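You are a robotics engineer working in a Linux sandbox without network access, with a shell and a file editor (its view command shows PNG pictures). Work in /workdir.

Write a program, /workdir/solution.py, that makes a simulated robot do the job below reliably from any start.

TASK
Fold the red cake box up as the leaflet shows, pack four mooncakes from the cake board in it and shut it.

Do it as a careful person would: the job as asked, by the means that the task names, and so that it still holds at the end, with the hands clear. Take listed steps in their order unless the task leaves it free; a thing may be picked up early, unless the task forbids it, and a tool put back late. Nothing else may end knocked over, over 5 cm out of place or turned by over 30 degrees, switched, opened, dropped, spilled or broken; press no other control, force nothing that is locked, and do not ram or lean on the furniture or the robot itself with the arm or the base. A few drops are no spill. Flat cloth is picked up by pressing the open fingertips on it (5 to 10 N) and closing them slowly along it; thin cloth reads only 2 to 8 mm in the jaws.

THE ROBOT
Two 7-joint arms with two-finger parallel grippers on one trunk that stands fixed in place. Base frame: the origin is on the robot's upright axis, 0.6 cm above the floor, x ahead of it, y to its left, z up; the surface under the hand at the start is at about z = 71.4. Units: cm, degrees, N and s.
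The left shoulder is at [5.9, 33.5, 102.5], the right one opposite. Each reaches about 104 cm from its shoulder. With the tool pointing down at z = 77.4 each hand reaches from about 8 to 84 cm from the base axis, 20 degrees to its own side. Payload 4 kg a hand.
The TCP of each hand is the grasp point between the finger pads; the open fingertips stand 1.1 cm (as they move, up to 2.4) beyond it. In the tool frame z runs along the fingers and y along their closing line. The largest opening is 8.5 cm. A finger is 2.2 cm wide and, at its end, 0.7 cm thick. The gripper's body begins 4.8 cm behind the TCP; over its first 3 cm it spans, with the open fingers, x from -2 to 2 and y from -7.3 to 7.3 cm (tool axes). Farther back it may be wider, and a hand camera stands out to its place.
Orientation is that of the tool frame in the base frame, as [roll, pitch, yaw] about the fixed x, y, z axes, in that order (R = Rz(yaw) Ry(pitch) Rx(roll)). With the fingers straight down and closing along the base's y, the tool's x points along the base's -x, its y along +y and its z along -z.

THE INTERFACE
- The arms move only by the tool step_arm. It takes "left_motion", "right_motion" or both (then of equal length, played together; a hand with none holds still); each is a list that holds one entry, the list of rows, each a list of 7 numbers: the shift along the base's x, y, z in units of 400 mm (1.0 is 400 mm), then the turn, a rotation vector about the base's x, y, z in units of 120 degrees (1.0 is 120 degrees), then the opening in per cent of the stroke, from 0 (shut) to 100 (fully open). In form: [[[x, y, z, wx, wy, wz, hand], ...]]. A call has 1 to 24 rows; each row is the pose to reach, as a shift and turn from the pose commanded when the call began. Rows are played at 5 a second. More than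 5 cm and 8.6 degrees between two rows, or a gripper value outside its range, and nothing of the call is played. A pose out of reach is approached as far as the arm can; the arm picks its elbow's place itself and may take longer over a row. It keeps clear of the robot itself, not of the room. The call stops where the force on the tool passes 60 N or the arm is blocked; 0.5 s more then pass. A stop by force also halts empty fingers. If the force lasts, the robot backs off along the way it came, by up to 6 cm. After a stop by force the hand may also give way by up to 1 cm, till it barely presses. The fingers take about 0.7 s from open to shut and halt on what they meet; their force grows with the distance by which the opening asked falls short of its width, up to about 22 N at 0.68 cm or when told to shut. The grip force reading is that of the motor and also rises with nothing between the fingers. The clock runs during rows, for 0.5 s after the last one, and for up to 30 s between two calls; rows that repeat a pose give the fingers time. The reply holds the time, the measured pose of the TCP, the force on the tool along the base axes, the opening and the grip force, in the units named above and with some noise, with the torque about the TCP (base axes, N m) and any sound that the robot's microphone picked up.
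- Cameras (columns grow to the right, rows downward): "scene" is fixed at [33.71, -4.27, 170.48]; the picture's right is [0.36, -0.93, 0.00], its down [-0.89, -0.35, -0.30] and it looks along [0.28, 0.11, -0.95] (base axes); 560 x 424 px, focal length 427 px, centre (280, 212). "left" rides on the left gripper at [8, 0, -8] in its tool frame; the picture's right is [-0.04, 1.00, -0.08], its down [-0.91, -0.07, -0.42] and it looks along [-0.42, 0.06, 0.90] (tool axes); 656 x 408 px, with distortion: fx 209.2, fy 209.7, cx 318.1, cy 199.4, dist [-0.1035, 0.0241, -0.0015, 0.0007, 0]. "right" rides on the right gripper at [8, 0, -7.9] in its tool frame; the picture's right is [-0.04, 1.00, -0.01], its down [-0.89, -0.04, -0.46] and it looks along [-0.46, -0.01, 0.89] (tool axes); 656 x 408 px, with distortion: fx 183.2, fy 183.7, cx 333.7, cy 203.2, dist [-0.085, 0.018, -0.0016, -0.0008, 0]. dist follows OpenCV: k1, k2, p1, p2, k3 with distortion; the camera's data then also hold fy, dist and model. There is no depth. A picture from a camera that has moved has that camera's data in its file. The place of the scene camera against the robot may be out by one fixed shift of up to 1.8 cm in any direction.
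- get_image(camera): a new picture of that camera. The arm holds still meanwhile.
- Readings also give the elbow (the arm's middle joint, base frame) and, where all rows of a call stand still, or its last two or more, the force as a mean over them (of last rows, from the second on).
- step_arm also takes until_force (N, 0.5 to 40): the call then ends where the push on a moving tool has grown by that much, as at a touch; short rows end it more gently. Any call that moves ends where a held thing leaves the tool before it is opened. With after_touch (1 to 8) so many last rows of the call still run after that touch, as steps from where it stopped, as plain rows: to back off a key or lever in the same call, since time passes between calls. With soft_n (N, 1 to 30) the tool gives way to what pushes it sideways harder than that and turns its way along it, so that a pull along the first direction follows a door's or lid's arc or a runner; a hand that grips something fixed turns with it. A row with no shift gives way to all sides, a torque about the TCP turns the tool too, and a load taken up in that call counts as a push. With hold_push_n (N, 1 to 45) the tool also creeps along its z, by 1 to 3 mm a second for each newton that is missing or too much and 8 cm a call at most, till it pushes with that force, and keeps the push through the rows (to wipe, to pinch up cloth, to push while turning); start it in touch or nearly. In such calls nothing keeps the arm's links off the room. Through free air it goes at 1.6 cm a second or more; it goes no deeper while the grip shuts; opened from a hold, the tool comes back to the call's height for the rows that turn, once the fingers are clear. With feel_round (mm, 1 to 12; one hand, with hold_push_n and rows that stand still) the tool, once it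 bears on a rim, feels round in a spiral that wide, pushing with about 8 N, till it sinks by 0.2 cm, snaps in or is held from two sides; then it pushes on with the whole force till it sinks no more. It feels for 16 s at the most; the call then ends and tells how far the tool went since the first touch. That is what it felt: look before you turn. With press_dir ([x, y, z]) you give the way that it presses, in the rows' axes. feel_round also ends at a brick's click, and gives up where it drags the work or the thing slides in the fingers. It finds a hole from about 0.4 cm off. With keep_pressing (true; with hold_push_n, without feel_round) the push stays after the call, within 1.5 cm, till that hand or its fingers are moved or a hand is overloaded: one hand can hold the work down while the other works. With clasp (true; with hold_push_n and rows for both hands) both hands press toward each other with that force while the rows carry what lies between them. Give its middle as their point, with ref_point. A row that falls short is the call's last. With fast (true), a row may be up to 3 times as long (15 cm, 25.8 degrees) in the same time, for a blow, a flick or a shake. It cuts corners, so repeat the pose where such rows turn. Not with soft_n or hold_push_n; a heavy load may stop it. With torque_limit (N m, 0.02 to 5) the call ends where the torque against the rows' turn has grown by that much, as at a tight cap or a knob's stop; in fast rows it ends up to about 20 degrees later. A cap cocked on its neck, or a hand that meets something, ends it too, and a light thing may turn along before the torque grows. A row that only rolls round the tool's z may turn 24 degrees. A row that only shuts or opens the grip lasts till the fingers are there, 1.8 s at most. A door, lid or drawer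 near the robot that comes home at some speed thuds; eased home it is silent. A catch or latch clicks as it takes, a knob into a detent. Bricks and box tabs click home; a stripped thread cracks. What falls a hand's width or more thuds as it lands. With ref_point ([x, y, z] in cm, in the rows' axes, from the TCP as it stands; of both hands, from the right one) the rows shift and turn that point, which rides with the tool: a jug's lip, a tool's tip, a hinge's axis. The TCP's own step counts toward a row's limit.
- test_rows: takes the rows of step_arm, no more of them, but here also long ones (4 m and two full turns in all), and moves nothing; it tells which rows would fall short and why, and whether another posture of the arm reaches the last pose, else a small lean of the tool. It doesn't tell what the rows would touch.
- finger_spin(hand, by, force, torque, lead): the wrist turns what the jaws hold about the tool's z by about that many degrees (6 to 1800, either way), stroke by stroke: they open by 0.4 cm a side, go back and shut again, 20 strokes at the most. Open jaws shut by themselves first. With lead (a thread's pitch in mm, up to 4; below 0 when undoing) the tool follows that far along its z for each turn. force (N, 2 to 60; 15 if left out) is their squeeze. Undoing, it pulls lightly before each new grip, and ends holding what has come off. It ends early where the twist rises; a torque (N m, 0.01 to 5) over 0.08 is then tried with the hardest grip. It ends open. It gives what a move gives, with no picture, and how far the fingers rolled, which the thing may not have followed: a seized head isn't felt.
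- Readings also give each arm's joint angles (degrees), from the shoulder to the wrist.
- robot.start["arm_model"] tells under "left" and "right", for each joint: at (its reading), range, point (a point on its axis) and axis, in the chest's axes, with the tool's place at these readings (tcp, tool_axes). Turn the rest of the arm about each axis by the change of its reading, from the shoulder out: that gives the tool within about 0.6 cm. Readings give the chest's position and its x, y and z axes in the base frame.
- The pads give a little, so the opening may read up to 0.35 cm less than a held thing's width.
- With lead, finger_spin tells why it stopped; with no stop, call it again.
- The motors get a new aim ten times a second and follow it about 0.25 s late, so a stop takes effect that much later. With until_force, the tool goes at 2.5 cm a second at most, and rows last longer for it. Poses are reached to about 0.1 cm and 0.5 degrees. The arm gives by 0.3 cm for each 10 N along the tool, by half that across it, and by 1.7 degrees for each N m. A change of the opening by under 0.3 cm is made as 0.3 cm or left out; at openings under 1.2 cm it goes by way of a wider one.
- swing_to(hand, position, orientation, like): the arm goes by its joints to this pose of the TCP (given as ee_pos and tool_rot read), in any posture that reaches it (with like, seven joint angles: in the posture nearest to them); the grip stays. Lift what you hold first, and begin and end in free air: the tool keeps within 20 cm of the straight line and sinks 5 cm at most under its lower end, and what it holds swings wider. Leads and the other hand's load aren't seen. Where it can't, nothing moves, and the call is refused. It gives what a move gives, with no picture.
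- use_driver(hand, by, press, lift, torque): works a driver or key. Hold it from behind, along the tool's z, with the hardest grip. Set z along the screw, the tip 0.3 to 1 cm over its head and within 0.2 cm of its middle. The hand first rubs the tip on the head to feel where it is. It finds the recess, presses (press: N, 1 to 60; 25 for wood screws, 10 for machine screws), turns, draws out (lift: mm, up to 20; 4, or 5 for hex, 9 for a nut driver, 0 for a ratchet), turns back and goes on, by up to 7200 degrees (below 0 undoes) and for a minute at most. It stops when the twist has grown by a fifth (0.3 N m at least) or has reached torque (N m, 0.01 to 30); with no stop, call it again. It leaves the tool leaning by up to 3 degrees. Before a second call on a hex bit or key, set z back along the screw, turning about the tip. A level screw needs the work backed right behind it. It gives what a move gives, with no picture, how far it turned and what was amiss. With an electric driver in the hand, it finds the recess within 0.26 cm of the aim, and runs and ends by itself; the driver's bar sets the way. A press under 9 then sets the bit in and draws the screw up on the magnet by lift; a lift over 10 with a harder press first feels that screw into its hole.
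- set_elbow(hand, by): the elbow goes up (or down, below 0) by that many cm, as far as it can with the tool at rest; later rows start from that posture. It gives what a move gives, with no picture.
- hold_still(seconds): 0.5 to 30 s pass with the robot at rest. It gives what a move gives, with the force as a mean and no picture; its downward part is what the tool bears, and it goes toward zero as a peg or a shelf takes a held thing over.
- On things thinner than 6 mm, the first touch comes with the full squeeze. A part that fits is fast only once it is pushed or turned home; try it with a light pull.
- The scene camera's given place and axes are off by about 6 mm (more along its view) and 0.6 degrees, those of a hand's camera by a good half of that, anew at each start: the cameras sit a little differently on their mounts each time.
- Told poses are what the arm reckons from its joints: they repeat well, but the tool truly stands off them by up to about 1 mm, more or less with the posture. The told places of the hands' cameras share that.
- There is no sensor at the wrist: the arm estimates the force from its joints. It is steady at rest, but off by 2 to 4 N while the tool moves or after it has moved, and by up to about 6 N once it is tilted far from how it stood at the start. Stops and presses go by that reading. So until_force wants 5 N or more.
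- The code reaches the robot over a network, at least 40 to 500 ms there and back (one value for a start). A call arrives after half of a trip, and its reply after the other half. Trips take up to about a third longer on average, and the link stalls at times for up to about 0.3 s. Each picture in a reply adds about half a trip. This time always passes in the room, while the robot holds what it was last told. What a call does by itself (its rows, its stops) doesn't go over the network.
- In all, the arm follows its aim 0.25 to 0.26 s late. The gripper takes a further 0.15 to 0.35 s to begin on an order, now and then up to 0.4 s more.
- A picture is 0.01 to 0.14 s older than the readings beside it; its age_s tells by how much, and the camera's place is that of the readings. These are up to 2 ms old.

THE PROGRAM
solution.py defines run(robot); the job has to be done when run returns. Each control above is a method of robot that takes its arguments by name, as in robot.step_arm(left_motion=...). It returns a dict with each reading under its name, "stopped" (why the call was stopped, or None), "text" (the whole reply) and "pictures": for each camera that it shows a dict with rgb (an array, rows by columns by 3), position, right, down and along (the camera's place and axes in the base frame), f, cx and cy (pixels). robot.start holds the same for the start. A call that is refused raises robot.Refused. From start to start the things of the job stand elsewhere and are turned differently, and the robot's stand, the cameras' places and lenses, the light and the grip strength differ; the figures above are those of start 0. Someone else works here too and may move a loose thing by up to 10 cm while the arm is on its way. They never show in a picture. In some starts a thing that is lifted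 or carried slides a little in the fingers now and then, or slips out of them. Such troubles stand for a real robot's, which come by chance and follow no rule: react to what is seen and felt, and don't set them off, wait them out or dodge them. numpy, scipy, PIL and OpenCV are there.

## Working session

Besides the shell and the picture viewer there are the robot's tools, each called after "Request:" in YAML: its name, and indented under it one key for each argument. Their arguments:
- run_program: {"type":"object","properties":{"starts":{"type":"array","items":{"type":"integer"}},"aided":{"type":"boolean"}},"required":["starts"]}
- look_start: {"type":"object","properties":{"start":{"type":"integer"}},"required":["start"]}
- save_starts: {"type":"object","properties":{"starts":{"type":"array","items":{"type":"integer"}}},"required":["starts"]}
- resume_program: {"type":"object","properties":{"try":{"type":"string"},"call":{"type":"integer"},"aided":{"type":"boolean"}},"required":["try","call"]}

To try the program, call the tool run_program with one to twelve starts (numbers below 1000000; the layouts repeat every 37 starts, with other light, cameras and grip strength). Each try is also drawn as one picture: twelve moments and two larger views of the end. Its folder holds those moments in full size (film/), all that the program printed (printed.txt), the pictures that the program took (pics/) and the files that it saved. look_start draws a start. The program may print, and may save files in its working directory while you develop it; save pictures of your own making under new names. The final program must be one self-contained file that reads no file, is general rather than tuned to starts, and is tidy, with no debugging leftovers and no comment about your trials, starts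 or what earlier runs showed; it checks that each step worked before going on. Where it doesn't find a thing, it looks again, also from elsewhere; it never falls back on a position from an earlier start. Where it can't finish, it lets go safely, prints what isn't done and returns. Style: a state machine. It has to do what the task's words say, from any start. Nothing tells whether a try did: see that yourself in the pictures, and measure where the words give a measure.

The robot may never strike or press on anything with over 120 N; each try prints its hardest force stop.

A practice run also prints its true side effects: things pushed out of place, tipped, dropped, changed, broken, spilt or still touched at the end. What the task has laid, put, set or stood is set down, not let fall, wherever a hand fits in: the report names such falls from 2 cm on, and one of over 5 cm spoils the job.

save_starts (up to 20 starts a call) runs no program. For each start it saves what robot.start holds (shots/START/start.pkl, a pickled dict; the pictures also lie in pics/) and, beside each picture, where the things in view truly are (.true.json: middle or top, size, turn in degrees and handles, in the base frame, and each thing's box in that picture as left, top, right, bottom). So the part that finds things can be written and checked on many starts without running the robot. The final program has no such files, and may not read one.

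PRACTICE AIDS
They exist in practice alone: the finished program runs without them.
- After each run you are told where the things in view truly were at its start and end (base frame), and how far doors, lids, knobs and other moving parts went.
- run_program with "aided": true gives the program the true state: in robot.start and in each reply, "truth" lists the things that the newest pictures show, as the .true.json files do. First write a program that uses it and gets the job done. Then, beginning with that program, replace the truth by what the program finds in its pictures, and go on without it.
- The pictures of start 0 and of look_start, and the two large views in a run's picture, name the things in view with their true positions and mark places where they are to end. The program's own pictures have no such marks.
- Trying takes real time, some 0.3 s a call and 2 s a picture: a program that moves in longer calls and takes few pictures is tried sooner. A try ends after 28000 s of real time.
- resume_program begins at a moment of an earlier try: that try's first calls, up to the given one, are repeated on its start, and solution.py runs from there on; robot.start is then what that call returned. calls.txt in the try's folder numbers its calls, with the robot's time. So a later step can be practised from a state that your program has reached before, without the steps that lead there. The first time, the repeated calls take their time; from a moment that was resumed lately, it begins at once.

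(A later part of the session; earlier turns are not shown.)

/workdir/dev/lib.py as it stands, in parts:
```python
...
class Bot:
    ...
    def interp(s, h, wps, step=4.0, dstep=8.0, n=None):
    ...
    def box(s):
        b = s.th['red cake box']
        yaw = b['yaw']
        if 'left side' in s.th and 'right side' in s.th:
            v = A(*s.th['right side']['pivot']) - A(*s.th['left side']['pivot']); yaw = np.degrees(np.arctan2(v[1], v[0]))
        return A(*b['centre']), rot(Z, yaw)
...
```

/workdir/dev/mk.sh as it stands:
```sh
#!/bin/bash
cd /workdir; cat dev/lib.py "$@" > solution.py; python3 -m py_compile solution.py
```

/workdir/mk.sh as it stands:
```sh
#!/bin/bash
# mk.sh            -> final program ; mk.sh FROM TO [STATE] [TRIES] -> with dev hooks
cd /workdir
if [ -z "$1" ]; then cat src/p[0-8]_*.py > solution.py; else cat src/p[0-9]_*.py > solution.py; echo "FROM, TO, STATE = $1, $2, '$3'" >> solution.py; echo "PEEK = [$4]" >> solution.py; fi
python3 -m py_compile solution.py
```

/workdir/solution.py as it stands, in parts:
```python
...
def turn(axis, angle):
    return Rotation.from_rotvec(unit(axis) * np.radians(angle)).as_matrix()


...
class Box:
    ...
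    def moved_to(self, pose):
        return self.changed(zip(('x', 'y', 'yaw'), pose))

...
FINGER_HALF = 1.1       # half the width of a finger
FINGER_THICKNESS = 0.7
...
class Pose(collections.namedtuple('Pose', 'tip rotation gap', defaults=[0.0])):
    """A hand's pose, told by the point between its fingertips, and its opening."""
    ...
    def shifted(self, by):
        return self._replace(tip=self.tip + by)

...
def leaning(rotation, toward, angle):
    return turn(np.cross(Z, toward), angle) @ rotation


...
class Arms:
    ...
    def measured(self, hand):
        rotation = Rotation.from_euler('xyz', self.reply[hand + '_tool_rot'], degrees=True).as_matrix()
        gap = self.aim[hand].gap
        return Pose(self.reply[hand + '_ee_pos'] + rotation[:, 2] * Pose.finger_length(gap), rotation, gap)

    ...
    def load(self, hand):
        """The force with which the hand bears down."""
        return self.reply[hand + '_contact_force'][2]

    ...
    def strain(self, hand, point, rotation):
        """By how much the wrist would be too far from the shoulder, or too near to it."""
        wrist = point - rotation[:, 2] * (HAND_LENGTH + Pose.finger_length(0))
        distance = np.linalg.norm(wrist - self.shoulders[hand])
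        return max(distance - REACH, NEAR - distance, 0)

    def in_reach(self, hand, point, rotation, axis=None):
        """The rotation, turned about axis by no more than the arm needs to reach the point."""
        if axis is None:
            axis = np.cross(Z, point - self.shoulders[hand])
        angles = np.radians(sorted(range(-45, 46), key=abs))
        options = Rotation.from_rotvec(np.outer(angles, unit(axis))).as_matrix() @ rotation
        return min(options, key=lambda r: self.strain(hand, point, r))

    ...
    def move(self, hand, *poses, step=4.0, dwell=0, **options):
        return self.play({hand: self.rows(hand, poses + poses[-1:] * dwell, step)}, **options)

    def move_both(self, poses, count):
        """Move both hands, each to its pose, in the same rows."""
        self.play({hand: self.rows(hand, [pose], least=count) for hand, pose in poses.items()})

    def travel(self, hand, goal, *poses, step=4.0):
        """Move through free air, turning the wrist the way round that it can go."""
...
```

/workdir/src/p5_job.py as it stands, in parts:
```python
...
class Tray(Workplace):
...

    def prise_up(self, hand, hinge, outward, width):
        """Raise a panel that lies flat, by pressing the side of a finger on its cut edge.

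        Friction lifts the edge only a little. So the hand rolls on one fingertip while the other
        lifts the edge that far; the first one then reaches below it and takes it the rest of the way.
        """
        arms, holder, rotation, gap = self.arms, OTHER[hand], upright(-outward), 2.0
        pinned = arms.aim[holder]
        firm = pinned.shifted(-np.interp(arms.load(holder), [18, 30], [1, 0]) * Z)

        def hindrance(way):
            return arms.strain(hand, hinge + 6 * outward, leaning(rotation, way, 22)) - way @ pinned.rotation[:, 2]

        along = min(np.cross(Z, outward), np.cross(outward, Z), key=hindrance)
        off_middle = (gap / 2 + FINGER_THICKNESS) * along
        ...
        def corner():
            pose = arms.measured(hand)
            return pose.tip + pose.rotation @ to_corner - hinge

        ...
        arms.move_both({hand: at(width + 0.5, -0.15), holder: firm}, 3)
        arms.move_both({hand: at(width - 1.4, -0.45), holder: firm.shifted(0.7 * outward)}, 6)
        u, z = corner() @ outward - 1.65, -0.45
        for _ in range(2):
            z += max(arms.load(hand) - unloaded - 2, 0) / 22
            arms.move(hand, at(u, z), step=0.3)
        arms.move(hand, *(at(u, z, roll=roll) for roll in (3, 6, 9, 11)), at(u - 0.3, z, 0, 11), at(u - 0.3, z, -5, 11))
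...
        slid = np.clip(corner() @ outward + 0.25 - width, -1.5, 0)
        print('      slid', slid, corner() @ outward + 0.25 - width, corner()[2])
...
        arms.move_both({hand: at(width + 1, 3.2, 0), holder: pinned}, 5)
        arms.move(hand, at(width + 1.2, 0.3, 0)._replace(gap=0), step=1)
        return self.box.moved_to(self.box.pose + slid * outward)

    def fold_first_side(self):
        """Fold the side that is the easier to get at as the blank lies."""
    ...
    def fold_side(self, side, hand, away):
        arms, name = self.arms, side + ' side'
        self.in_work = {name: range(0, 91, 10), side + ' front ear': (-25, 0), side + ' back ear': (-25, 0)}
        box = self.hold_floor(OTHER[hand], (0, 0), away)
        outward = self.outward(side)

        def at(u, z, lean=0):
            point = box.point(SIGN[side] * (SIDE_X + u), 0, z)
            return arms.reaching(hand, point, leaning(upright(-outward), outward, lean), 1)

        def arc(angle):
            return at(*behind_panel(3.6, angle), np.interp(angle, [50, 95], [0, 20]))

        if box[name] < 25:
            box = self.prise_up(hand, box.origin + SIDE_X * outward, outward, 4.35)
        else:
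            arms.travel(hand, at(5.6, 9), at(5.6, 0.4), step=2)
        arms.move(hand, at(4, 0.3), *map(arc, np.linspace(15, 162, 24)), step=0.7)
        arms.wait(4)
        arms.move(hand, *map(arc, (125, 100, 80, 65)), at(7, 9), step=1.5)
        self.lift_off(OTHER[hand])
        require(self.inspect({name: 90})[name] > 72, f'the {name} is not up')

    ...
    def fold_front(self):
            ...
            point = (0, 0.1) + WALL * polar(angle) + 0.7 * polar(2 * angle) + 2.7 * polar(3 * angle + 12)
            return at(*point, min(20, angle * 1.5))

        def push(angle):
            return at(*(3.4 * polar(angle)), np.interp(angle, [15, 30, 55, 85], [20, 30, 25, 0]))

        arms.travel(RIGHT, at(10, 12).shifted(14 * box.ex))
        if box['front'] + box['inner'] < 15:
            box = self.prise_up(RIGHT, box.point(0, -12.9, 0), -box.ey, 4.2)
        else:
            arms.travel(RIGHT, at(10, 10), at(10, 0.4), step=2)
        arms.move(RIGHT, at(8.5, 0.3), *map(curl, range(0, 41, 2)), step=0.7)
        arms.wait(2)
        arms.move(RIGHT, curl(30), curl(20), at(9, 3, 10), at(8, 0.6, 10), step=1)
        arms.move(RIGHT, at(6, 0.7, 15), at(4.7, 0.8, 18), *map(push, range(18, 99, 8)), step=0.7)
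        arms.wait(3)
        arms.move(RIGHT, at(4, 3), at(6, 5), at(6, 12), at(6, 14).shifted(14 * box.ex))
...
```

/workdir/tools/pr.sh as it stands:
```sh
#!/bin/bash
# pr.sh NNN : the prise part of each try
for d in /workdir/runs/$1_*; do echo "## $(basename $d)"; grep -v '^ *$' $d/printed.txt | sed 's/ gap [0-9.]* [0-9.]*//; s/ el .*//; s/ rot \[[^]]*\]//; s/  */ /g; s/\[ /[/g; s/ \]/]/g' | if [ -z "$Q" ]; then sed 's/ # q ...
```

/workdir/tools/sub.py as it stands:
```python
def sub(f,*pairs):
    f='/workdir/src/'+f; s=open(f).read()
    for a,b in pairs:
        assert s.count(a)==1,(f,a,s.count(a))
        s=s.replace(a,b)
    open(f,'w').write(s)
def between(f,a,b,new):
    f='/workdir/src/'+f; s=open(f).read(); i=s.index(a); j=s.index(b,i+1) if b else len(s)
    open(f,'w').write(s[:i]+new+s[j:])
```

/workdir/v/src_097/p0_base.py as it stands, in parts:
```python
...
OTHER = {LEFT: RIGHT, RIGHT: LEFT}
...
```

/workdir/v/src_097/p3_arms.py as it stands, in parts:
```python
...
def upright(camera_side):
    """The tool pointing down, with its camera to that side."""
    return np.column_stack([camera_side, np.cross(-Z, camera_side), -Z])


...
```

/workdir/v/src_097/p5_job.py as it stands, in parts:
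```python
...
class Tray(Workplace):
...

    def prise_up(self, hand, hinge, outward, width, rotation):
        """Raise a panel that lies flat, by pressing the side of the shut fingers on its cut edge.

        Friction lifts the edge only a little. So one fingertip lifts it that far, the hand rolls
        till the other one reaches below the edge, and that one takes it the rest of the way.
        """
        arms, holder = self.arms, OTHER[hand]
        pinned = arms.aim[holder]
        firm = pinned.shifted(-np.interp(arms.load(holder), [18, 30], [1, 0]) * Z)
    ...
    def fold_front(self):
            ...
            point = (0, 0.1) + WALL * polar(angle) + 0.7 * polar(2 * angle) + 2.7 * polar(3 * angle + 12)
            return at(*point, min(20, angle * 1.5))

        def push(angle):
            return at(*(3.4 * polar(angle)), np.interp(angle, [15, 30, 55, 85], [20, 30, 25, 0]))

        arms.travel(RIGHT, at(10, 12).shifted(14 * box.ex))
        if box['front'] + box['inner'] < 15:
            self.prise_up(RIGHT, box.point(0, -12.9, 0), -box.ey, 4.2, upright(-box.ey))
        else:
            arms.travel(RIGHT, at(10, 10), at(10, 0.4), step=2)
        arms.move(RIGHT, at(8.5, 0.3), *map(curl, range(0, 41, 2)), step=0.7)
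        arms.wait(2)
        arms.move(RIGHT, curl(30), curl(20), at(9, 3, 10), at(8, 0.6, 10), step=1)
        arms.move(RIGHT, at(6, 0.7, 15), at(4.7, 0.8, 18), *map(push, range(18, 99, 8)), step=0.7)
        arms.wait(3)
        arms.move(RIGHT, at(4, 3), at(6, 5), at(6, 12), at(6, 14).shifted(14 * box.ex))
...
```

Request:
resume_program:
  try: "101_start147"
  call: 79
  aided: true

```text
start 147: the program ran to its end; ended at 181 s after 43 calls; force stops 0; side effects: none; picture: runs/103_start147/film.png
truly, at the start (base frame, cm): red cake box middle [62.0, 17.1, 71.7], turned -33.0 degrees; mooncake middle [87.9, -9.5, 74.0], turned 94.0 degrees; red cake box inside top [62.1, 17.3, 71.9], turned -33.0 degrees; mooncake middle [75.4, -10.5, 74.0], turned 77.0 degrees; mooncake middle [81.1, -3.1, 74.0], turned 70.0 degrees; mooncake middle [81.9, -19.2, 74.0], turned 166.0 degrees; red cake box left side middle [53.8, 22.5, 71.7], turned to 0.0 degrees (shut 90.0, open 0.0); red cake box left back ear middle [59.4, 31.1, 71.7], turned to 0.0 degrees (shut 90.0, open 0.0); red cake box back wall middle [67.6, 25.8, 71.7], turned to -0.0 degrees (shut 90.0, open 0.0); red cake box left front ear middle [48.0, 13.7, 71.7], turned to -0.0 degrees (shut 90.0, open 0.0); red cake box front wall middle [56.3, 8.5, 71.7], turned to -0.0 degrees (shut 90.0, open 0.0); red cake box wall top middle [54.9, 6.4, 71.7], turned to -0.0 degrees (shut 90.0, open 0.0); red cake box left lid wing middle [65.8, 39.0, 71.7], turned to 0.0 degrees (shut 90.0, open 0.0); red cake box right side middle [70.2, 11.7, 71.7], turned to 0.0 degrees (shut 90.0, open 0.0); red cake box inner wall middle [53.6, 4.4, 71.7], turned to 0.0 degrees (shut 90.0, open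 0.0); red cake box lid middle [73.0, 33.9, 71.7], turned to 0.0 degrees (shut 90.0, open 0.0)
truly, at the end (base frame, cm): red cake box middle [53.2, 25.0, 71.7], turned -104.0 degrees; mooncake middle [87.9, -9.5, 74.0], turned 94.0 degrees; red cake box inside top [53.4, 25.0, 71.9], turned -104.0 degrees; mooncake middle [75.4, -10.5, 74.0], turned 77.0 degrees; mooncake middle [81.1, -3.1, 74.0], turned 70.0 degrees; mooncake middle [81.9, -19.2, 74.0], turned 166.0 degrees; red cake box left front ear middle [45.6, 36.3, 73.9], turned to -31.4 degrees (shut 90.0, open 0.0); red cake box right back ear middle [60.6, 13.9, 73.9], turned to -31.9 degrees (shut 90.0, open 0.0); red cake box right side middle [51.4, 17.6, 73.9], turned to 89.3 degrees (shut 90.0, open 0.0); red cake box left side middle [55.1, 32.5, 73.9], turned to 89.0 degrees (shut 90.0, open 0.0); red cake box right front ear middle [41.2, 18.7, 73.9], turned to -31.9 degrees (shut 90.0, open 0.0); red cake box left back ear middle [65.0, 31.3, 73.9], turned to -31.4 degrees (shut 90.0, open 0.0); red cake box right lid wing middle [70.9, 11.5, 71.7], turned to 0.0 degrees (shut 90.0, open 0.0); red cake box front wall middle [43.2, 27.6, 71.7], turned to 0.1 degrees (shut 90.0, open 0.0); red cake box wall top middle [40.8, 28.2, 71.8], turned to -0.0 degrees (shut 90.0, open 0.0); red cake box back wall middle [63.2, 22.5, 71.7], turned to -0.0 degrees (shut 90.0, open 0.0)
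truly, parts that move: red cake box left side turns from 90 (shut) to 0 (open) degrees: 0 at the start, 0 to 89.1 on the way, 89 at the end; red cake box left back ear turns from 90 (shut) to 0 (open) degrees: 0 at the start, -31.4 to 0 on the way, -31.4 at the end; red cake box back wall turns from 90 (shut) to 0 (open) degrees: -0 at the start, -0.1 to -0 on the way, -0 at the end; red cake box left front ear turns from 90 (shut) to 0 (open) degrees: -0 at the start, -31.4 to -0 on the way, -31.4 at the end; red cake box front wall turns from 90 (shut) to 0 (open) degrees: -0 at the start, -0 to 0.1 on the way, 0.1 at the end; red cake box wall top turns from 90 (shut) to 0 (open) degrees: -0 at the start, -0 to -0 on the way, -0 at the end; red cake box left lid wing turns from 90 (shut) to 0 (open) degrees: 0 at the start, 0 to 0 on the way, 0 at the end; red cake box right side turns from 90 (shut) to 0 (open) degrees: 0 at the start, 0 to 155.8 on the way, 89.3 at the end
```

Request:
resume_program:
  try: "101_start152"
  call: 26
  aided: true

```text
start 152: the program ran to its end; ended at 118 s after 43 calls; force stops 0; side effects: none; picture: runs/104_start152/film.png
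truly, at the start (base frame, cm): red cake box middle [43.1, 14.8, 73.1], turned -49.0 degrees; mooncake middle [54.6, -25.5, 75.5], turned -68.0 degrees; red cake box inside top [43.2, 14.9, 73.2], turned -49.0 degrees; mooncake middle [48.9, -31.7, 75.5], turned -96.0 degrees; mooncake middle [47.5, -15.8, 75.5], turned -77.0 degrees; mooncake middle [41.9, -21.3, 75.5], turned -8.0 degrees; cake board middle [49.1, -23.5, 73.5], turned -44.0 degrees; red cake box right side middle [49.5, 7.4, 73.1], turned to 0.0 degrees (shut 90.0, open 0.0); red cake box right front ear middle [41.6, 0.5, 73.1], turned to -0.0 degrees (shut 90.0, open 0.0); red cake box front wall middle [35.3, 8.0, 73.1], turned to -0.0 degrees (shut 90.0, open 0.0); red cake box wall top middle [33.4, 6.4, 73.1], turned to -0.0 degrees (shut 90.0, open 0.0); red cake box right back ear middle [57.3, 14.2, 73.1], turned to 0.0 degrees (shut 90.0, open 0.0); red cake box inner wall middle [31.6, 4.8, 73.1], turned to -0.0 degrees (shut 90.0, open 0.0); red cake box back wall middle [50.9, 21.6, 73.1], turned to -0.0 degrees (shut 90.0, open 0.0); red cake box left side middle [36.6, 22.2, 73.1], turned to 0.0 degrees (shut 90.0, open 0.0); red cake box left front ear middle [28.7, 15.3, 73.1], turned to -0.0 degrees (shut 90.0, open 0.0)
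truly, at the end (base frame, cm): red cake box middle [43.7, 14.3, 73.1], turned -48.0 degrees; mooncake middle [54.6, -25.5, 75.5], turned -68.0 degrees; red cake box inside top [43.8, 14.4, 73.2], turned -48.0 degrees; mooncake middle [48.9, -31.7, 75.5], turned -96.0 degrees; mooncake middle [47.5, -15.8, 75.5], turned -77.0 degrees; mooncake middle [41.9, -21.3, 75.5], turned -8.0 degrees; red cake box left back ear middle [44.9, 27.6, 75.2], turned to -36.5 degrees (shut 90.0, open 0.0); red cake box right front ear middle [42.4, 0.0, 73.1], turned to 0.1 degrees (shut 90.0, open 0.0); red cake box left lid wing middle [53.0, 34.5, 73.1], turned to 0.0 degrees (shut 90.0, open 0.0); red cake box left side middle [38.6, 20.0, 75.2], turned to 90.2 degrees (shut 90.0, open 0.0); red cake box right side middle [50.2, 7.0, 73.1], turned to 0.0 degrees (shut 90.0, open 0.0); red cake box front wall middle [36.0, 7.4, 73.1], turned to 0.0 degrees (shut 90.0, open 0.0); red cake box wall top middle [34.1, 5.8, 73.1], turned to -0.0 degrees (shut 90.0, open 0.0); red cake box back wall middle [51.4, 21.2, 73.1], turned to 0.0 degrees (shut 90.0, open 0.0); red cake box inner wall middle [32.3, 4.1, 73.1], turned to -0.0 degrees (shut 90.0, open 0.0); red cake box lid middle [58.7, 27.7, 73.1], turned to -0.0 degrees (shut 90.0, open 0.0)
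truly, parts that move: red cake box right side turns from 90 (shut) to 0 (open) degrees: 0 at the start, 0 to 0 on the way, 0 at the end; red cake box right front ear turns from 90 (shut) to 0 (open) degrees: -0 at the start, -0 to 0.1 on the way, 0.1 at the end; red cake box front wall turns from 90 (shut) to 0 (open) degrees: -0 at the start, -0 to 0.1 on the way, 0 at the end; red cake box wall top turns from 90 (shut) to 0 (open) degrees: -0 at the start, -0 to -0 on the way, -0 at the end; red cake box right back ear turns from 90 (shut) to 0 (open) degrees: 0 at the start, 0 to 0 on the way, 0 at the end; red cake box inner wall turns from 90 (shut) to 0 (open) degrees: -0 at the start, -0 to -0 on the way, -0 at the end; red cake box back wall turns from 90 (shut) to 0 (open) degrees: -0 at the start, -0 to -0 on the way, 0 at the end; red cake box left side turns from 90 (shut) to 0 (open) degrees: 0 at the start, 0 to 157.8 on the way, 90.2 at the end
```

```bash
cd /workdir && A=6 tools/pr.sh 103;  A=6 tools/pr.sh 104
```

```text
## 103_start147
 .[94] r [13. 0.1 0.] give [1.4 0.23 0.48] F [26 -5 15]
 .[94] l [-0.1 0.2 0.3] give [-0.81 0.2 1.85] F [-12 -6 37] > [-0.1 0.2 0.2] 
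 .[96] r [12.9 0.1 0.] give [1.48 0.25 -0.15] F [24 -3 5] > [-0.2 0.3 0.] 
 .[98] r [12.9 0.2 0.] give [1.44 0.26 -0.34] F [23 -2 4] > [-0.2 0.3 0.2] 
 .[100] r [12.7 0.4 0.3] give [1.3 0.28 -0.38] F [19 0 1] > [-0.3 0.4 0.2] RS=7
 .[102] r [12.4 0.4 1.1] give [1.19 0.26 -0.44] F [16 0 0] > [-0.4 0.4 0.2] RS=21
 slid -0.5735997467157197 -0.5735997467157197 0.9817644863482116
 .[104] r [10.5 0.3 3.3] give [0.32 0.2 -0.23] F [4 2 -5] > [-0.3 0.4 0.2] RS=63
## 104_start152
 .[41] l [-13.3 -0.2 0.1] give [-1.63 -0.11 0.48] F [-29 2 19]
 .[41] r [-0.3 0.6 0.4] give [0.4 0.53 1.86] F [8 -7 30] > [-0.1 0.1 -0.3] 
 .[43] l [-12.8 -0.4 0.1] give [-1.09 -0.25 -0.17] F [-17 -3 4] > [0.4 0.1 0.9] 
 .[45] l [-12.8 -0.3 0.1] give [-1.08 -0.2 -0.19] F [-16 -3 1] > [0.4 0.2 0.7] 
 .[47] l [-12.7 -0.2 0.5] give [-1.06 -0.27 -0.18] F [-16 -4 0] > [0.4 0.2 0.7] LS=8
 .[49] l [-12.2 -0.1 1.3] give [-0.72 -0.25 -0.17] F [-12 -2 -3] > [0.6 0.2 0.8] LS=23
 slid -0.8263336016798108 -0.8263336016798108 1.190120361700167
 .[51] l [-10.6 -0.1 3.3] give [-0.24 -0.22 -0.13] F [-6 -2 -3] > [0.6 0.2 0.8] LS=58
```

```bash
cd /workdir && python3 - <<'EOF'
exec(open('tools/sub.py').read())
sub('p5_job.py',("slid = np.clip(corner() @ outward + 0.25 - width, -1.5, 0)","slid = np.clip(corner() @ outward - 0.9 * width, -1.5, 0)"),
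("corner() @ outward + 0.25 - width, corner()[2])","corner() @ outward - 0.9 * width, corner()[2])"))
EOF
for d in runs/095_*; do echo $d $(grep -m1 "=== 11" $d/printed.txt); done; ./mk.sh 3 3 "095_start147:11:12,095_start142:11:12,095_start111:11:12" 11
```

```text
runs/095_start111 === 11 fold the front wall up (after call 176)
runs/095_start118 === 11 fold the front wall up (after call 189)
runs/095_start120 === 11 fold the front wall up (after call 175)
runs/095_start123 === 11 fold the front wall up (after call 176)
runs/095_start129 === 11 fold the front wall up (after call 177)
runs/095_start142 === 11 fold the front wall up (after call 190)
runs/095_start145 === 11 fold the front wall up (after call 188)
runs/095_start147 === 11 fold the front wall up (after call 191)
```

Request:
resume_program:
  try: "095_start147"
  call: 191
  aided: true

```text
start 147: the program ran to its end; ended at 390 s after 36 calls; force stops 0; side effects: cake box is still touched; picture: runs/105_start147/film.png
truly, at the start (base frame, cm): red cake box middle [62.0, 17.1, 71.7], turned -33.0 degrees; mooncake middle [87.9, -9.5, 74.0], turned 94.0 degrees; red cake box inside top [62.1, 17.3, 71.9], turned -33.0 degrees; mooncake middle [75.4, -10.5, 74.0], turned 77.0 degrees; mooncake middle [81.1, -3.1, 74.0], turned 70.0 degrees; mooncake middle [81.9, -19.2, 74.0], turned 166.0 degrees; red cake box left side middle [53.8, 22.5, 71.7], turned to 0.0 degrees (shut 90.0, open 0.0); red cake box left back ear middle [59.4, 31.1, 71.7], turned to 0.0 degrees (shut 90.0, open 0.0); red cake box back wall middle [67.6, 25.8, 71.7], turned to -0.0 degrees (shut 90.0, open 0.0); red cake box left front ear middle [48.0, 13.7, 71.7], turned to -0.0 degrees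 (shut 90.0, open 0.0); red cake box front wall middle [56.3, 8.5, 71.7], turned to -0.0 degrees (shut 90.0, open 0.0); red cake box wall top middle [54.9, 6.4, 71.7], turned to -0.0 degrees (shut 90.0, open 0.0); red cake box left lid wing middle [65.8, 39.0, 71.7], turned to 0.0 degrees (shut 90.0, open 0.0); red cake box right side middle [70.2, 11.7, 71.7], turned to 0.0 degrees (shut 90.0, open 0.0); red cake box inner wall middle [53.6, 4.4, 71.7], turned to 0.0 degrees (shut 90.0, open 0.0); red cake box lid middle [73.0, 33.9, 71.7], turned to 0.0 degrees (shut 90.0, open 0.0)
truly, at the end (base frame, cm): red cake box middle [61.6, 16.8, 71.7], turned -94.0 degrees; mooncake middle [87.9, -9.5, 74.0], turned 94.0 degrees; red cake box inside top [61.8, 16.8, 71.9], turned -94.0 degrees; mooncake middle [75.4, -10.5, 74.0], turned 77.0 degrees; mooncake middle [81.1, -3.1, 74.0], turned 70.0 degrees; mooncake middle [81.9, -19.2, 74.0], turned 166.0 degrees; red cake box inner wall middle [46.5, 18.0, 72.5], turned to 3.1 degrees (shut 90.0, open 0.0); red cake box wall top middle [48.8, 17.8, 71.8], turned to 13.5 degrees (shut 90.0, open 0.0); red cake box left side middle [62.2, 24.6, 73.9], turned to 84.5 degrees (shut 90.0, open 0.0); red cake box left back ear middle [69.8, 21.6, 74.1], turned to 89.7 degrees (shut 90.0, open 0.0); red cake box front wall middle [51.3, 17.6, 71.7], turned to 0.1 degrees (shut 90.0, open 0.0); red cake box back wall middle [71.9, 16.0, 71.7], turned to 0.0 degrees (shut 90.0, open 0.0); red cake box right back ear middle [69.0, 10.9, 74.0], turned to 90.0 degrees (shut 90.0, open 0.0); red cake box right side middle [61.0, 9.1, 73.9], turned to 87.2 degrees (shut 90.0, open 0.0); red cake box left front ear middle [54.2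, 22.6, 74.1], turned to 90.4 degrees (shut 90.0, open 0.0); red cake box right front ear middle [53.4, 12.4, 74.0], turned to 89.9 degrees (shut 90.0, open 0.0)
truly, parts that move: red cake box left side turns from 90 (shut) to 0 (open) degrees: 0 at the start, 0 to 146.6 on the way, 84.5 at the end; red cake box left back ear turns from 90 (shut) to 0 (open) degrees: 0 at the start, -27.9 to 157.7 on the way, 89.7 at the end; red cake box back wall turns from 90 (shut) to 0 (open) degrees: -0 at the start, -0 to 0.2 on the way, 0 at the end; red cake box left front ear turns from 90 (shut) to 0 (open) degrees: -0 at the start, -27.9 to 159.1 on the way, 90.4 at the end; red cake box front wall turns from 90 (shut) to 0 (open) degrees: -0 at the start, -0 to 6.4 on the way, 0.1 at the end; red cake box wall top turns from 90 (shut) to 0 (open) degrees: -0 at the start, -0 to 33 on the way, 13.5 at the end; red cake box left lid wing turns from 90 (shut) to 0 (open) degrees: 0 at the start, 0 to 0 on the way, 0 at the end; red cake box right side turns from 90 (shut) to 0 (open) degrees: 0 at the start, 0 to 152.4 on the way, 87.2 at the end
```

Request:
resume_program:
  try: "095_start111"
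  call: 176
  aided: true

```text
start 111: the program ran to its end; ended at 367 s after 34 calls; force stops 0; side effects: cake box is still touched; cake box inner is still touched; picture: runs/106_start111/film.png
truly, at the start (base frame, cm): red cake box middle [52.4, 16.9, 71.5], turned -54.0 degrees; mooncake middle [59.0, -17.3, 73.9], turned -100.0 degrees; red cake box inside top [52.5, 17.1, 71.7], turned -54.0 degrees; mooncake middle [55.5, -10.9, 73.9], turned 81.0 degrees; mooncake middle [64.3, -9.5, 73.9], turned 150.0 degrees; mooncake middle [59.3, -4.7, 73.9], turned 117.0 degrees; red cake box left side middle [46.6, 24.9, 71.5], turned to 0.0 degrees (shut 90.0, open 0.0); cake board middle [60.3, -9.6, 72.0], turned 130.0 degrees; red cake box left back ear middle [54.9, 30.9, 71.5], turned to 0.0 degrees (shut 90.0, open 0.0); red cake box left front ear middle [38.1, 18.6, 71.5], turned to -0.0 degrees (shut 90.0, open 0.0); red cake box back wall middle [60.7, 23.0, 71.5], turned to -0.0 degrees (shut 90.0, open 0.0); red cake box front wall middle [44.0, 10.9, 71.5], turned to -0.0 degrees (shut 90.0, open 0.0); red cake box wall top middle [42.0, 9.4, 71.5], turned to -0.0 degrees (shut 90.0, open 0.0); red cake box right side middle [58.2, 9.0, 71.5], turned to 0.0 degrees (shut 90.0, open 0.0); red cake box inner wall middle [40.0, 7.9, 71.5], turned to 0.0 degrees (shut 90.0, open 0.0); red cake box left lid wing middle [63.6, 36.1, 71.5], turned to 0.0 degrees (shut 90.0, open 0.0)
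truly, at the end (base frame, cm): red cake box middle [53.0, 21.1, 71.5], turned -89.0 degrees; mooncake middle [59.0, -17.3, 73.9], turned -100.0 degrees; red cake box inside top [53.1, 21.1, 71.7], turned -89.0 degrees; mooncake middle [55.5, -10.9, 73.9], turned 81.0 degrees; mooncake middle [64.3, -9.5, 73.9], turned 150.0 degrees; mooncake middle [59.3, -4.7, 73.9], turned 117.0 degrees; red cake box inner wall middle [37.9, 20.9, 72.5], turned to 20.7 degrees (shut 90.0, open 0.0); red cake box wall top middle [40.2, 20.9, 71.6], turned to 3.5 degrees (shut 90.0, open 0.0); red cake box left side middle [52.9, 28.9, 73.7], turned to 86.1 degrees (shut 90.0, open 0.0); red cake box left back ear middle [60.7, 26.6, 73.8], turned to 90.7 degrees (shut 90.0, open 0.0); red cake box front wall middle [42.6, 21.0, 71.6], turned to 0.0 degrees (shut 90.0, open 0.0); red cake box back wall middle [63.3, 21.3, 71.5], turned to 0.0 degrees (shut 90.0, open 0.0); red cake box right back ear middle [60.8, 16.0, 73.7], turned to 91.3 degrees (shut 90.0, open 0.0); red cake box right side middle [53.1, 13.4, 73.7], turned to 88.9 degrees (shut 90.0, open 0.0); red cake box left front ear middle [45.1, 26.1, 73.9], turned to 89.6 degrees (shut 90.0, open 0.0); red cake box right front ear middle [45.2, 16.0, 73.7], turned to 90.0 degrees (shut 90.0, open 0.0)
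truly, parts that move: red cake box left side turns from 90 (shut) to 0 (open) degrees: 0 at the start, 0 to 150.6 on the way, 86.1 at the end; red cake box left back ear turns from 90 (shut) to 0 (open) degrees: 0 at the start, -44.2 to 160 on the way, 90.7 at the end; red cake box left front ear turns from 90 (shut) to 0 (open) degrees: -0 at the start, -44.2 to 157.4 on the way, 89.6 at the end; red cake box back wall turns from 90 (shut) to 0 (open) degrees: -0 at the start, -0.6 to -0 on the way, 0 at the end; red cake box front wall turns from 90 (shut) to 0 (open) degrees: -0 at the start, -0 to 3.7 on the way, 0 at the end; red cake box wall top turns from 90 (shut) to 0 (open) degrees: -0 at the start, -0 to 15.4 on the way, 3.5 at the end; red cake box right side turns from 90 (shut) to 0 (open) degrees: 0 at the start, 0 to 155.2 on the way, 88.9 at the end; red cake box inner wall turns from 90 (shut) to 0 (open) degrees: 0 at the start, 0 to 44.6 on the way, 20.7 at the end
```

```bash
cd /workdir && A=6 B=8 tools/pr.sh 105;  A=6 B=8 tools/pr.sh 106
```

```text
## 105_start147
 .[210] r [-0.4 -18.4 0.] give [-0.3 -1.69 0.47] F [4 -22 13]
 .[210] l [-1.2 1.8 0.3] give [0.03 1.09 1.99] F [0 9 26] > [-0. 0. 0.3] 
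 .[212] r [-0.4 -18.3 0.] give [-0.31 -1.57 -0.07] F [0 -19 4] > [-0. 0. 0.3] 
 .[214] r [-0.4 -18.3 0.] give [-0.32 -1.55 -0.19] F [-1 -18 2] > [-0. 0.1 0.2] 
 .[216] r [-0. -18.3 0.3] give [-0.18 -1.49 -0.25] F [-1 -16 3] > [-0. 0.1 0.3] in=2 ri=2
 .[218] r [0.1 -17.9 1.] give [-0.09 -1.3 -0.36] F [1 -15 1] > [-0. 0.3 1.] fr=3 in=6 ri=7
 slid -0.06392522533504064 -0.06392522533504064 0.9220207451001414
 .[220] r [0.1 -16.2 3.2] give [-0.07 -0.39 -0.07] F [0 -6 2] > [-0. 0.2 1.] fr=6 in=15 ri=33
 .[222] r [0.1 -19.3 3.2] give [0.09 -0.07 -0.04] F [-1 1 0]
 .[222] l [-1.2 1.9 0.3] give [0.01 0.53 1.81] F [-1 -2 26] > [-0. 0.2 0.9] fr=-0 in=3 ri=14
 .[224] r [0.1 -19.5 0.2] give [0.12 -0.05 -0.1] F [-1 -1 0] > [-0. 0.2 0.9] 
 [226] !! right hand out of reach, approached as far as the arm can: row 20 (row 20: joint 7 at its end (1 is at the shoulder); short by 0.1 cm and 6.0 degrees)
 .[226] r [0.1 -18.1 0.3] give [0. 0. 0.] F [-1 -1 0] > [-0. 0.2 1.2] 
 if actions[state]() != AGAIN:
 ~~~~~~~~~~~~~~^^
 if i in PEEK: raise RuntimeError(traceback.format_exc().split('\n')[-2]) from None
RuntimeError: <run_path>.OutOfReach: a pose is out of reach
## 106_start111
 .[193] r [-0.2 -18.1 0.1] give [-0.08 -1.39 0.46] F [4 -19 10]
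 .[193] l [-1.2 1.7 0.3] give [0.02 0.74 1.85] F [-3 4 30] > [0.1 0.3 -0.3] 
 .[195] r [-0.2 -18.1 0.1] give [-0.13 -1.6 0.09] F [1 -20 4] > [0.1 0.3 -0.3] 
 .[197] r [-0.2 -18.1 0.1] give [-0.13 -1.58 -0.] F [1 -20 4] > [0.1 0.3 -0.3] 
 .[199] r [-0.1 -18.1 0.4] give [-0.19 -1.59 -0.04] F [-2 -17 3] > [0.1 0.3 -0.3] in=2 ri=2
 .[201] r [0.1 -17.7 1.2] give [-0.09 -1.43 -0.07] F [-1 -18 2] > [0.1 0.3 -0.1] in=11 ri=11
 slid -0.2501388659649826 -0.2501388659649826 1.0231886853324426
 .[203] r [0.1 -15.7 3.3] give [-0.03 -0.27 0.11] F [-2 -5 2] > [0.1 0.3 0.] fr=4 in=45 ri=15
 .[205] r [0.1 -19.2 3.3] give [0.11 -0.03 0.02] F [0 0 0]
 .[205] l [-1.2 1.8 0.4] give [0.01 0.15 1.87] F [-5 -6 33] > [0.1 0.3 0.] fr=0 in=20 ri=3
 .[207] r [0.1 -19.4 0.5] give [0.09 0.03 0.12] F [-1 1 1] > [0.1 0.3 -0.1] 
 [209] !! right hand out of reach, approached as far as the arm can: row 21 (row 21: joint 7 at its end (1 is at the shoulder); short by 0.1 cm and 10.0 degrees)
 .[209] r [0.1 -17.8 0.4] give [0. 0. 0.] F [-1 0 0] > [0.1 0.4 -0.3] 
 if actions[state]() != AGAIN:
 ~~~~~~~~~~~~~~^^
 if i in PEEK: raise RuntimeError(traceback.format_exc().split('\n')[-2]) from None
RuntimeError: <run_path>.OutOfReach: a pose is out of reach
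```

```bash
cd /workdir && python3 - <<'EOF'
exec(open('tools/sub.py').read())
sub('p5_job.py',("outward, outward, 4.35)","outward, outward, 4.35, upright(-outward))"),
("-box.ey, 4.2)","-box.ey, 4.2, upright(-box.ey))"),
("outward, width):","outward, width, rotation):"),
("arms, holder, rotation, gap = self.arms, OTHER[hand], upright(-outward), 2.0","arms, holder, gap = self.arms, OTHER[hand], 2.0"))
EOF
./mk.sh 3 3 "095_start147:11:12,095_start142:11:12,095_start111:11:12" 11
```

```text
(no output)
```

Request:
resume_program:
  try: "095_start147"
  call: 191
  aided: true

```text
start 147: the program ran to its end; ended at 477 s after 86 calls; force stops 0; side effects: none; picture: runs/107_start147/film.png
truly, at the start (base frame, cm): red cake box middle [62.0, 17.1, 71.7], turned -33.0 degrees; mooncake middle [87.9, -9.5, 74.0], turned 94.0 degrees; red cake box inside top [62.1, 17.3, 71.9], turned -33.0 degrees; mooncake middle [75.4, -10.5, 74.0], turned 77.0 degrees; mooncake middle [81.1, -3.1, 74.0], turned 70.0 degrees; mooncake middle [81.9, -19.2, 74.0], turned 166.0 degrees; red cake box left side middle [53.8, 22.5, 71.7], turned to 0.0 degrees (shut 90.0, open 0.0); red cake box left back ear middle [59.4, 31.1, 71.7], turned to 0.0 degrees (shut 90.0, open 0.0); red cake box back wall middle [67.6, 25.8, 71.7], turned to -0.0 degrees (shut 90.0, open 0.0); red cake box left front ear middle [48.0, 13.7, 71.7], turned to -0.0 degrees (shut 90.0, open 0.0); red cake box front wall middle [56.3, 8.5, 71.7], turned to -0.0 degrees (shut 90.0, open 0.0); red cake box wall top middle [54.9, 6.4, 71.7], turned to -0.0 degrees (shut 90.0, open 0.0); red cake box left lid wing middle [65.8, 39.0, 71.7], turned to 0.0 degrees (shut 90.0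, open 0.0); red cake box right side middle [70.2, 11.7, 71.7], turned to 0.0 degrees (shut 90.0, open 0.0); red cake box inner wall middle [53.6, 4.4, 71.7], turned to 0.0 degrees (shut 90.0, open 0.0); red cake box lid middle [73.0, 33.9, 71.7], turned to 0.0 degrees (shut 90.0, open 0.0)
truly, at the end (base frame, cm): red cake box middle [62.0, 16.7, 71.7], turned -95.0 degrees; mooncake middle [87.9, -9.5, 74.0], turned 94.0 degrees; red cake box inside top [62.1, 16.7, 71.9], turned -95.0 degrees; mooncake middle [75.4, -10.5, 74.0], turned 77.0 degrees; mooncake middle [81.1, -3.1, 74.0], turned 70.0 degrees; mooncake middle [81.9, -19.2, 74.0], turned 166.0 degrees; red cake box right side middle [61.3, 9.1, 73.9], turned to 89.3 degrees (shut 90.0, open 0.0); red cake box left side middle [62.6, 24.4, 73.9], turned to 89.3 degrees (shut 90.0, open 0.0); red cake box right back ear middle [69.3, 10.8, 73.9], turned to 90.0 degrees (shut 90.0, open 0.0); red cake box left back ear middle [70.4, 21.3, 73.9], turned to 86.3 degrees (shut 90.0, open 0.0); red cake box wall top middle [54.1, 17.4, 76.0], turned to 90.7 degrees (shut 90.0, open 0.0); red cake box inner wall middle [54.5, 17.4, 73.9], turned to 88.4 degrees (shut 90.0, open 0.0); red cake box front wall middle [53.8, 17.5, 73.9], turned to 89.3 degrees (shut 90.0, open 0.0); cake board middle [81.7, -11.1, 72.2], turned -38.0 degrees; red cake box back wall middle [72.2, 15.8, 71.7], turned to -0.0 degrees (shut 90.0, open 0.0); red cake box right lid wing middle [81.5, 6.2, 71.7], turned to 0.0 degrees (shut 90.0, open 0.0)
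truly, parts that move: red cake box left side turns from 90 (shut) to 0 (open) degrees: 0 at the start, 0 to 90.1 on the way, 89.3 at the end; red cake box left back ear turns from 90 (shut) to 0 (open) degrees: 0 at the start, 0 to 90.9 on the way, 86.3 at the end; red cake box back wall turns from 90 (shut) to 0 (open) degrees: -0 at the start, -0 to 0.1 on the way, -0 at the end; red cake box left front ear turns from 90 (shut) to 0 (open) degrees: -0 at the start, -0 to 99.1 on the way, 89.5 at the end; red cake box front wall turns from 90 (shut) to 0 (open) degrees: -0 at the start, -0 to 91 on the way, 89.3 at the end; red cake box wall top turns from 90 (shut) to 0 (open) degrees: -0 at the start, -0 to 97.6 on the way, 90.7 at the end; red cake box left lid wing turns from 90 (shut) to 0 (open) degrees: 0 at the start, 0 to 0 on the way, 0 at the end; red cake box right side turns from 90 (shut) to 0 (open) degrees: 0 at the start, 0 to 90 on the way, 89.3 at the end
```

Request:
resume_program:
  try: "095_start111"
  call: 176
  aided: true

```text
start 111: the program ran to its end; ended at 451 s after 82 calls; force stops 0; side effects: none; picture: runs/108_start111/film.png
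truly, at the start (base frame, cm): red cake box middle [52.4, 16.9, 71.5], turned -54.0 degrees; mooncake middle [59.0, -17.3, 73.9], turned -100.0 degrees; red cake box inside top [52.5, 17.1, 71.7], turned -54.0 degrees; mooncake middle [55.5, -10.9, 73.9], turned 81.0 degrees; mooncake middle [64.3, -9.5, 73.9], turned 150.0 degrees; mooncake middle [59.3, -4.7, 73.9], turned 117.0 degrees; red cake box left side middle [46.6, 24.9, 71.5], turned to 0.0 degrees (shut 90.0, open 0.0); cake board middle [60.3, -9.6, 72.0], turned 130.0 degrees; red cake box left back ear middle [54.9, 30.9, 71.5], turned to 0.0 degrees (shut 90.0, open 0.0); red cake box left front ear middle [38.1, 18.6, 71.5], turned to -0.0 degrees (shut 90.0, open 0.0); red cake box back wall middle [60.7, 23.0, 71.5], turned to -0.0 degrees (shut 90.0, open 0.0); red cake box front wall middle [44.0, 10.9, 71.5], turned to -0.0 degrees (shut 90.0, open 0.0); red cake box wall top middle [42.0, 9.4, 71.5], turned to -0.0 degrees (shut 90.0, open 0.0); red cake box right side middle [58.2, 9.0, 71.5], turned to 0.0 degrees (shut 90.0, open 0.0); red cake box inner wall middle [40.0, 7.9, 71.5], turned to 0.0 degrees (shut 90.0, open 0.0); red cake box left lid wing middle [63.6, 36.1, 71.5], turned to 0.0 degrees (shut 90.0, open 0.0)
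truly, at the end (base frame, cm): red cake box middle [53.1, 21.1, 71.6], turned -89.0 degrees; mooncake middle [59.0, -17.3, 73.9], turned -100.0 degrees; red cake box inside top [53.3, 21.1, 71.7], turned -89.0 degrees; mooncake middle [55.5, -10.9, 73.9], turned 81.0 degrees; mooncake middle [64.3, -9.5, 73.9], turned 150.0 degrees; mooncake middle [59.3, -4.7, 73.9], turned 117.0 degrees; red cake box right side middle [53.2, 13.4, 73.7], turned to 89.4 degrees (shut 90.0, open 0.0); red cake box left side middle [53.1, 28.7, 73.7], turned to 89.4 degrees (shut 90.0, open 0.0); cake board middle [60.3, -9.6, 72.0], turned 130.0 degrees; red cake box left back ear middle [60.9, 26.4, 73.7], turned to 90.6 degrees (shut 90.0, open 0.0); red cake box right back ear middle [61.0, 15.9, 73.7], turned to 91.3 degrees (shut 90.0, open 0.0); red cake box wall top middle [45.3, 21.0, 75.9], turned to 90.2 degrees (shut 90.0, open 0.0); red cake box inner wall middle [45.7, 21.0, 73.7], turned to 88.9 degrees (shut 90.0, open 0.0); red cake box front wall middle [45.0, 21.0, 73.7], turned to 89.3 degrees (shut 90.0, open 0.0); red cake box back wall middle [63.5, 21.2, 71.5], turned to -0.0 degrees (shut 90.0, open 0.0); red cake box left lid wing middle [73.5, 30.1, 71.6], turned to 0.0 degrees (shut 90.0, open 0.0)
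truly, parts that move: red cake box left side turns from 90 (shut) to 0 (open) degrees: 0 at the start, 0 to 89.4 on the way, 89.4 at the end; red cake box left back ear turns from 90 (shut) to 0 (open) degrees: 0 at the start, 0 to 90.7 on the way, 90.6 at the end; red cake box left front ear turns from 90 (shut) to 0 (open) degrees: -0 at the start, -0 to 90.2 on the way, 89.5 at the end; red cake box back wall turns from 90 (shut) to 0 (open) degrees: -0 at the start, -0.1 to -0 on the way, -0 at the end; red cake box front wall turns from 90 (shut) to 0 (open) degrees: -0 at the start, -0 to 90.7 on the way, 89.3 at the end; red cake box wall top turns from 90 (shut) to 0 (open) degrees: -0 at the start, -0 to 91.7 on the way, 90.2 at the end; red cake box right side turns from 90 (shut) to 0 (open) degrees: 0 at the start, 0 to 89.4 on the way, 89.4 at the end; red cake box inner wall turns from 90 (shut) to 0 (open) degrees: 0 at the start, 0 to 130.2 on the way, 88.9 at the end
```

```bash
cd /workdir && A=3 B=1 tools/pr.sh 107;  A=3 B=1 tools/pr.sh 108; grep -h "look lr\|click" runs/10[78]_*/printed.txt | cut -c1-200
```

```text
## 107_start147
 .[214] r [-0.3 -18.4 0.] give [-0.21 -1.58 -0.07] F [1 -19 3] > [-0. 0. -0.1] 
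 .[216] r [0.1 -18.1 0.3] give [-0.09 -1.3 -0.11] F [1 -18 1] > [-0. 0.3 1.3] in=2 ri=2
 .[218] r [0.1 -17.9 1.1] give [-0.04 -1.21 -0.16] F [1 -14 1] > [-0. 0.3 1.3] fr=2 in=8 ri=8
 slid -0.09564553076109839 -0.09564553076109839 1.0294095265726213
 .[220] r [0.1 -16.1 3.3] give [-0.01 -0.25 0.09] F [-1 -5 2] > [-0. 0.3 1.3] fr=9 in=20 ri=26
## 108_start111
 .[197] r [-0.3 -18.1 0.1] give [-0.26 -1.57 -0.1] F [0 -20 4] > [0.1 0.3 -0.2] 
 .[199] r [-0.1 -18.1 0.4] give [-0.26 -1.59 -0.13] F [-1 -17 3] > [0.1 0.3 -0.2] in=2 ri=2
 .[201] r [-0.1 -17.8 1.2] give [-0.24 -1.47 -0.15] F [0 -16 2] > [0.1 0.3 -0.2] in=10 ri=10
 slid -0.1791001547850608 -0.1791001547850608 1.0167508113590884
 .[203] r [0. -15.7 3.3] give [-0.13 -0.2 0.01] F [-1 -4 0] > [0.1 0.3 -0.2] fr=5 in=46 ri=13
 [242] look lr [ 61.4  16.8 -94.7] err [0.01 0.24] -0.1 ag [0.98 0.95 0.97 0.95] fr=49/49 in=14/8 
   [260] !! heard: click, click
 [277] look lr [ 62.   16.7 -95.3] err [-0.01  0.08] -0.3 ag [0.98 0.98 0.98 0.98] fr=89/89 ri=87/91 in=93/88 
 [225] look lr [ 53.   21.2 -89. ] err [-0.03  0.02] 0.2 ag [0.97 0.86 0.98 0.91] fr=47/50 in=46/39 
   [248] !! heard: click, click
 [258] look lr [ 53.   21.1 -89.3] err [-0.02 -0.1 ] 0.3 ag [0.9  0.95 0.9  0.95] fr=88/89 ri=87/90 in=93/89 
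```

```bash
cd /workdir && python3 - <<'EOF'
exec(open('tools/sub.py').read())
between('p5_job.py','    def prise_up(','    def fold_first_side(','''    def prise_up(self, hand, hinge, outward, width, rotation):
        """Raise a flat panel by pressing a finger's side on its cut edge; return the box as felt.

        Friction lifts the edge only a little. So the hand rolls on one fingertip while the other
        lifts the edge that far; the lower one then takes the edge over and carries it on up.
        """
        arms, holder, gap = self.arms, OTHER[hand], 2.0
        pinned = arms.aim[holder]
        firm = pinned.shifted(-np.interp(arms.load(holder), [18, 30], [1, 0]) * Z)

        def hindrance(way):
            return arms.strain(hand, hinge + 6 * outward, leaning(rotation, way, 22)) - way @ pinned.rotation[:, 2]

        along = min(np.cross(Z, outward), np.cross(outward, Z), key=hindrance)
        off_middle = (gap / 2 + FINGER_THICKNESS) * along
        to_corner = (off_middle - FINGER_HALF * outward) @ rotation

        def at(u, z, twist=5, roll=0, lean=0):
            """The corner of the lower fingertip u outside the hinge and z above the table."""
            point = hinge + off_middle + u * outward + z * Z
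            twisted = turn(np.cross(along, outward), twist) @ leaning(rotation, along, roll)
            slant = arms.in_reach(hand, point, leaning(twisted, outward, lean))
            return Pose(point - slant @ to_corner, slant, gap)

        def corner():
            pose = arms.measured(hand)
            return pose.tip + pose.rotation @ to_corner - hinge

        arms.travel(hand, at(width + 1.1, 9), at(width + 1.1, 1), step=3)
        unloaded = arms.load(hand)
        arms.move(hand, at(width + 1.1, -0.25), step=0.5)
        hinge = hinge + corner()[2] * Z
        arms.move_both({hand: at(width + 0.5, -0.15), holder: firm}, 3)
        arms.move_both({hand: at(width - 1.4, -0.45), holder: firm.shifted(0.7 * outward)}, 6)
        u, z = corner() @ outward - 1.65, -0.45
        for _ in range(2):
            z += max(arms.load(hand) - unloaded - 2, 0) / 22
            arms.move(hand, at(u, z), step=0.3)
        arms.move(hand, *(at(u, z, roll=roll) for roll in (3, 6, 9, 11)), at(u - 0.3, z, 0, 11), at(u - 0.3, z, -5, 11))
        arms.move(hand, at(u - 0.5, z + 1.1, -5, 11, 10), step=0.3)
        slid = np.clip(corner() @ outward - 0.9 * width, -1.5, 0)
        arms.move(hand, at(u - 1.2 + slid / 2, z + 3, -5, 11, 10), step=0.3, dwell=4)
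        arms.move_both({hand: at(width + 1, 3.2, 0), holder: pinned}, 5)
        arms.move(hand, at(width + 1.2, 0.3, 0)._replace(gap=0), step=1)
        return self.box.moved_to(self.box.pose + slid * outward)

''')
EOF
./mk.sh && grep -n "print(" solution.py && awk 'length>120' solution.py | wc -l && python3 -m pyflakes solution.py 2>&1 | head
```

```text
941:                    print(f'The {hand} hand could not draw back all the way: {trouble}')
1644:                print(f'Setback at "{state}": {trouble}')
1648:                    print('Not done:', '; '.join(order[order.index(state):-1]))
1650:        print('The box is folded, packed and shut.')
0
python3.13: No module named pyflakes
```

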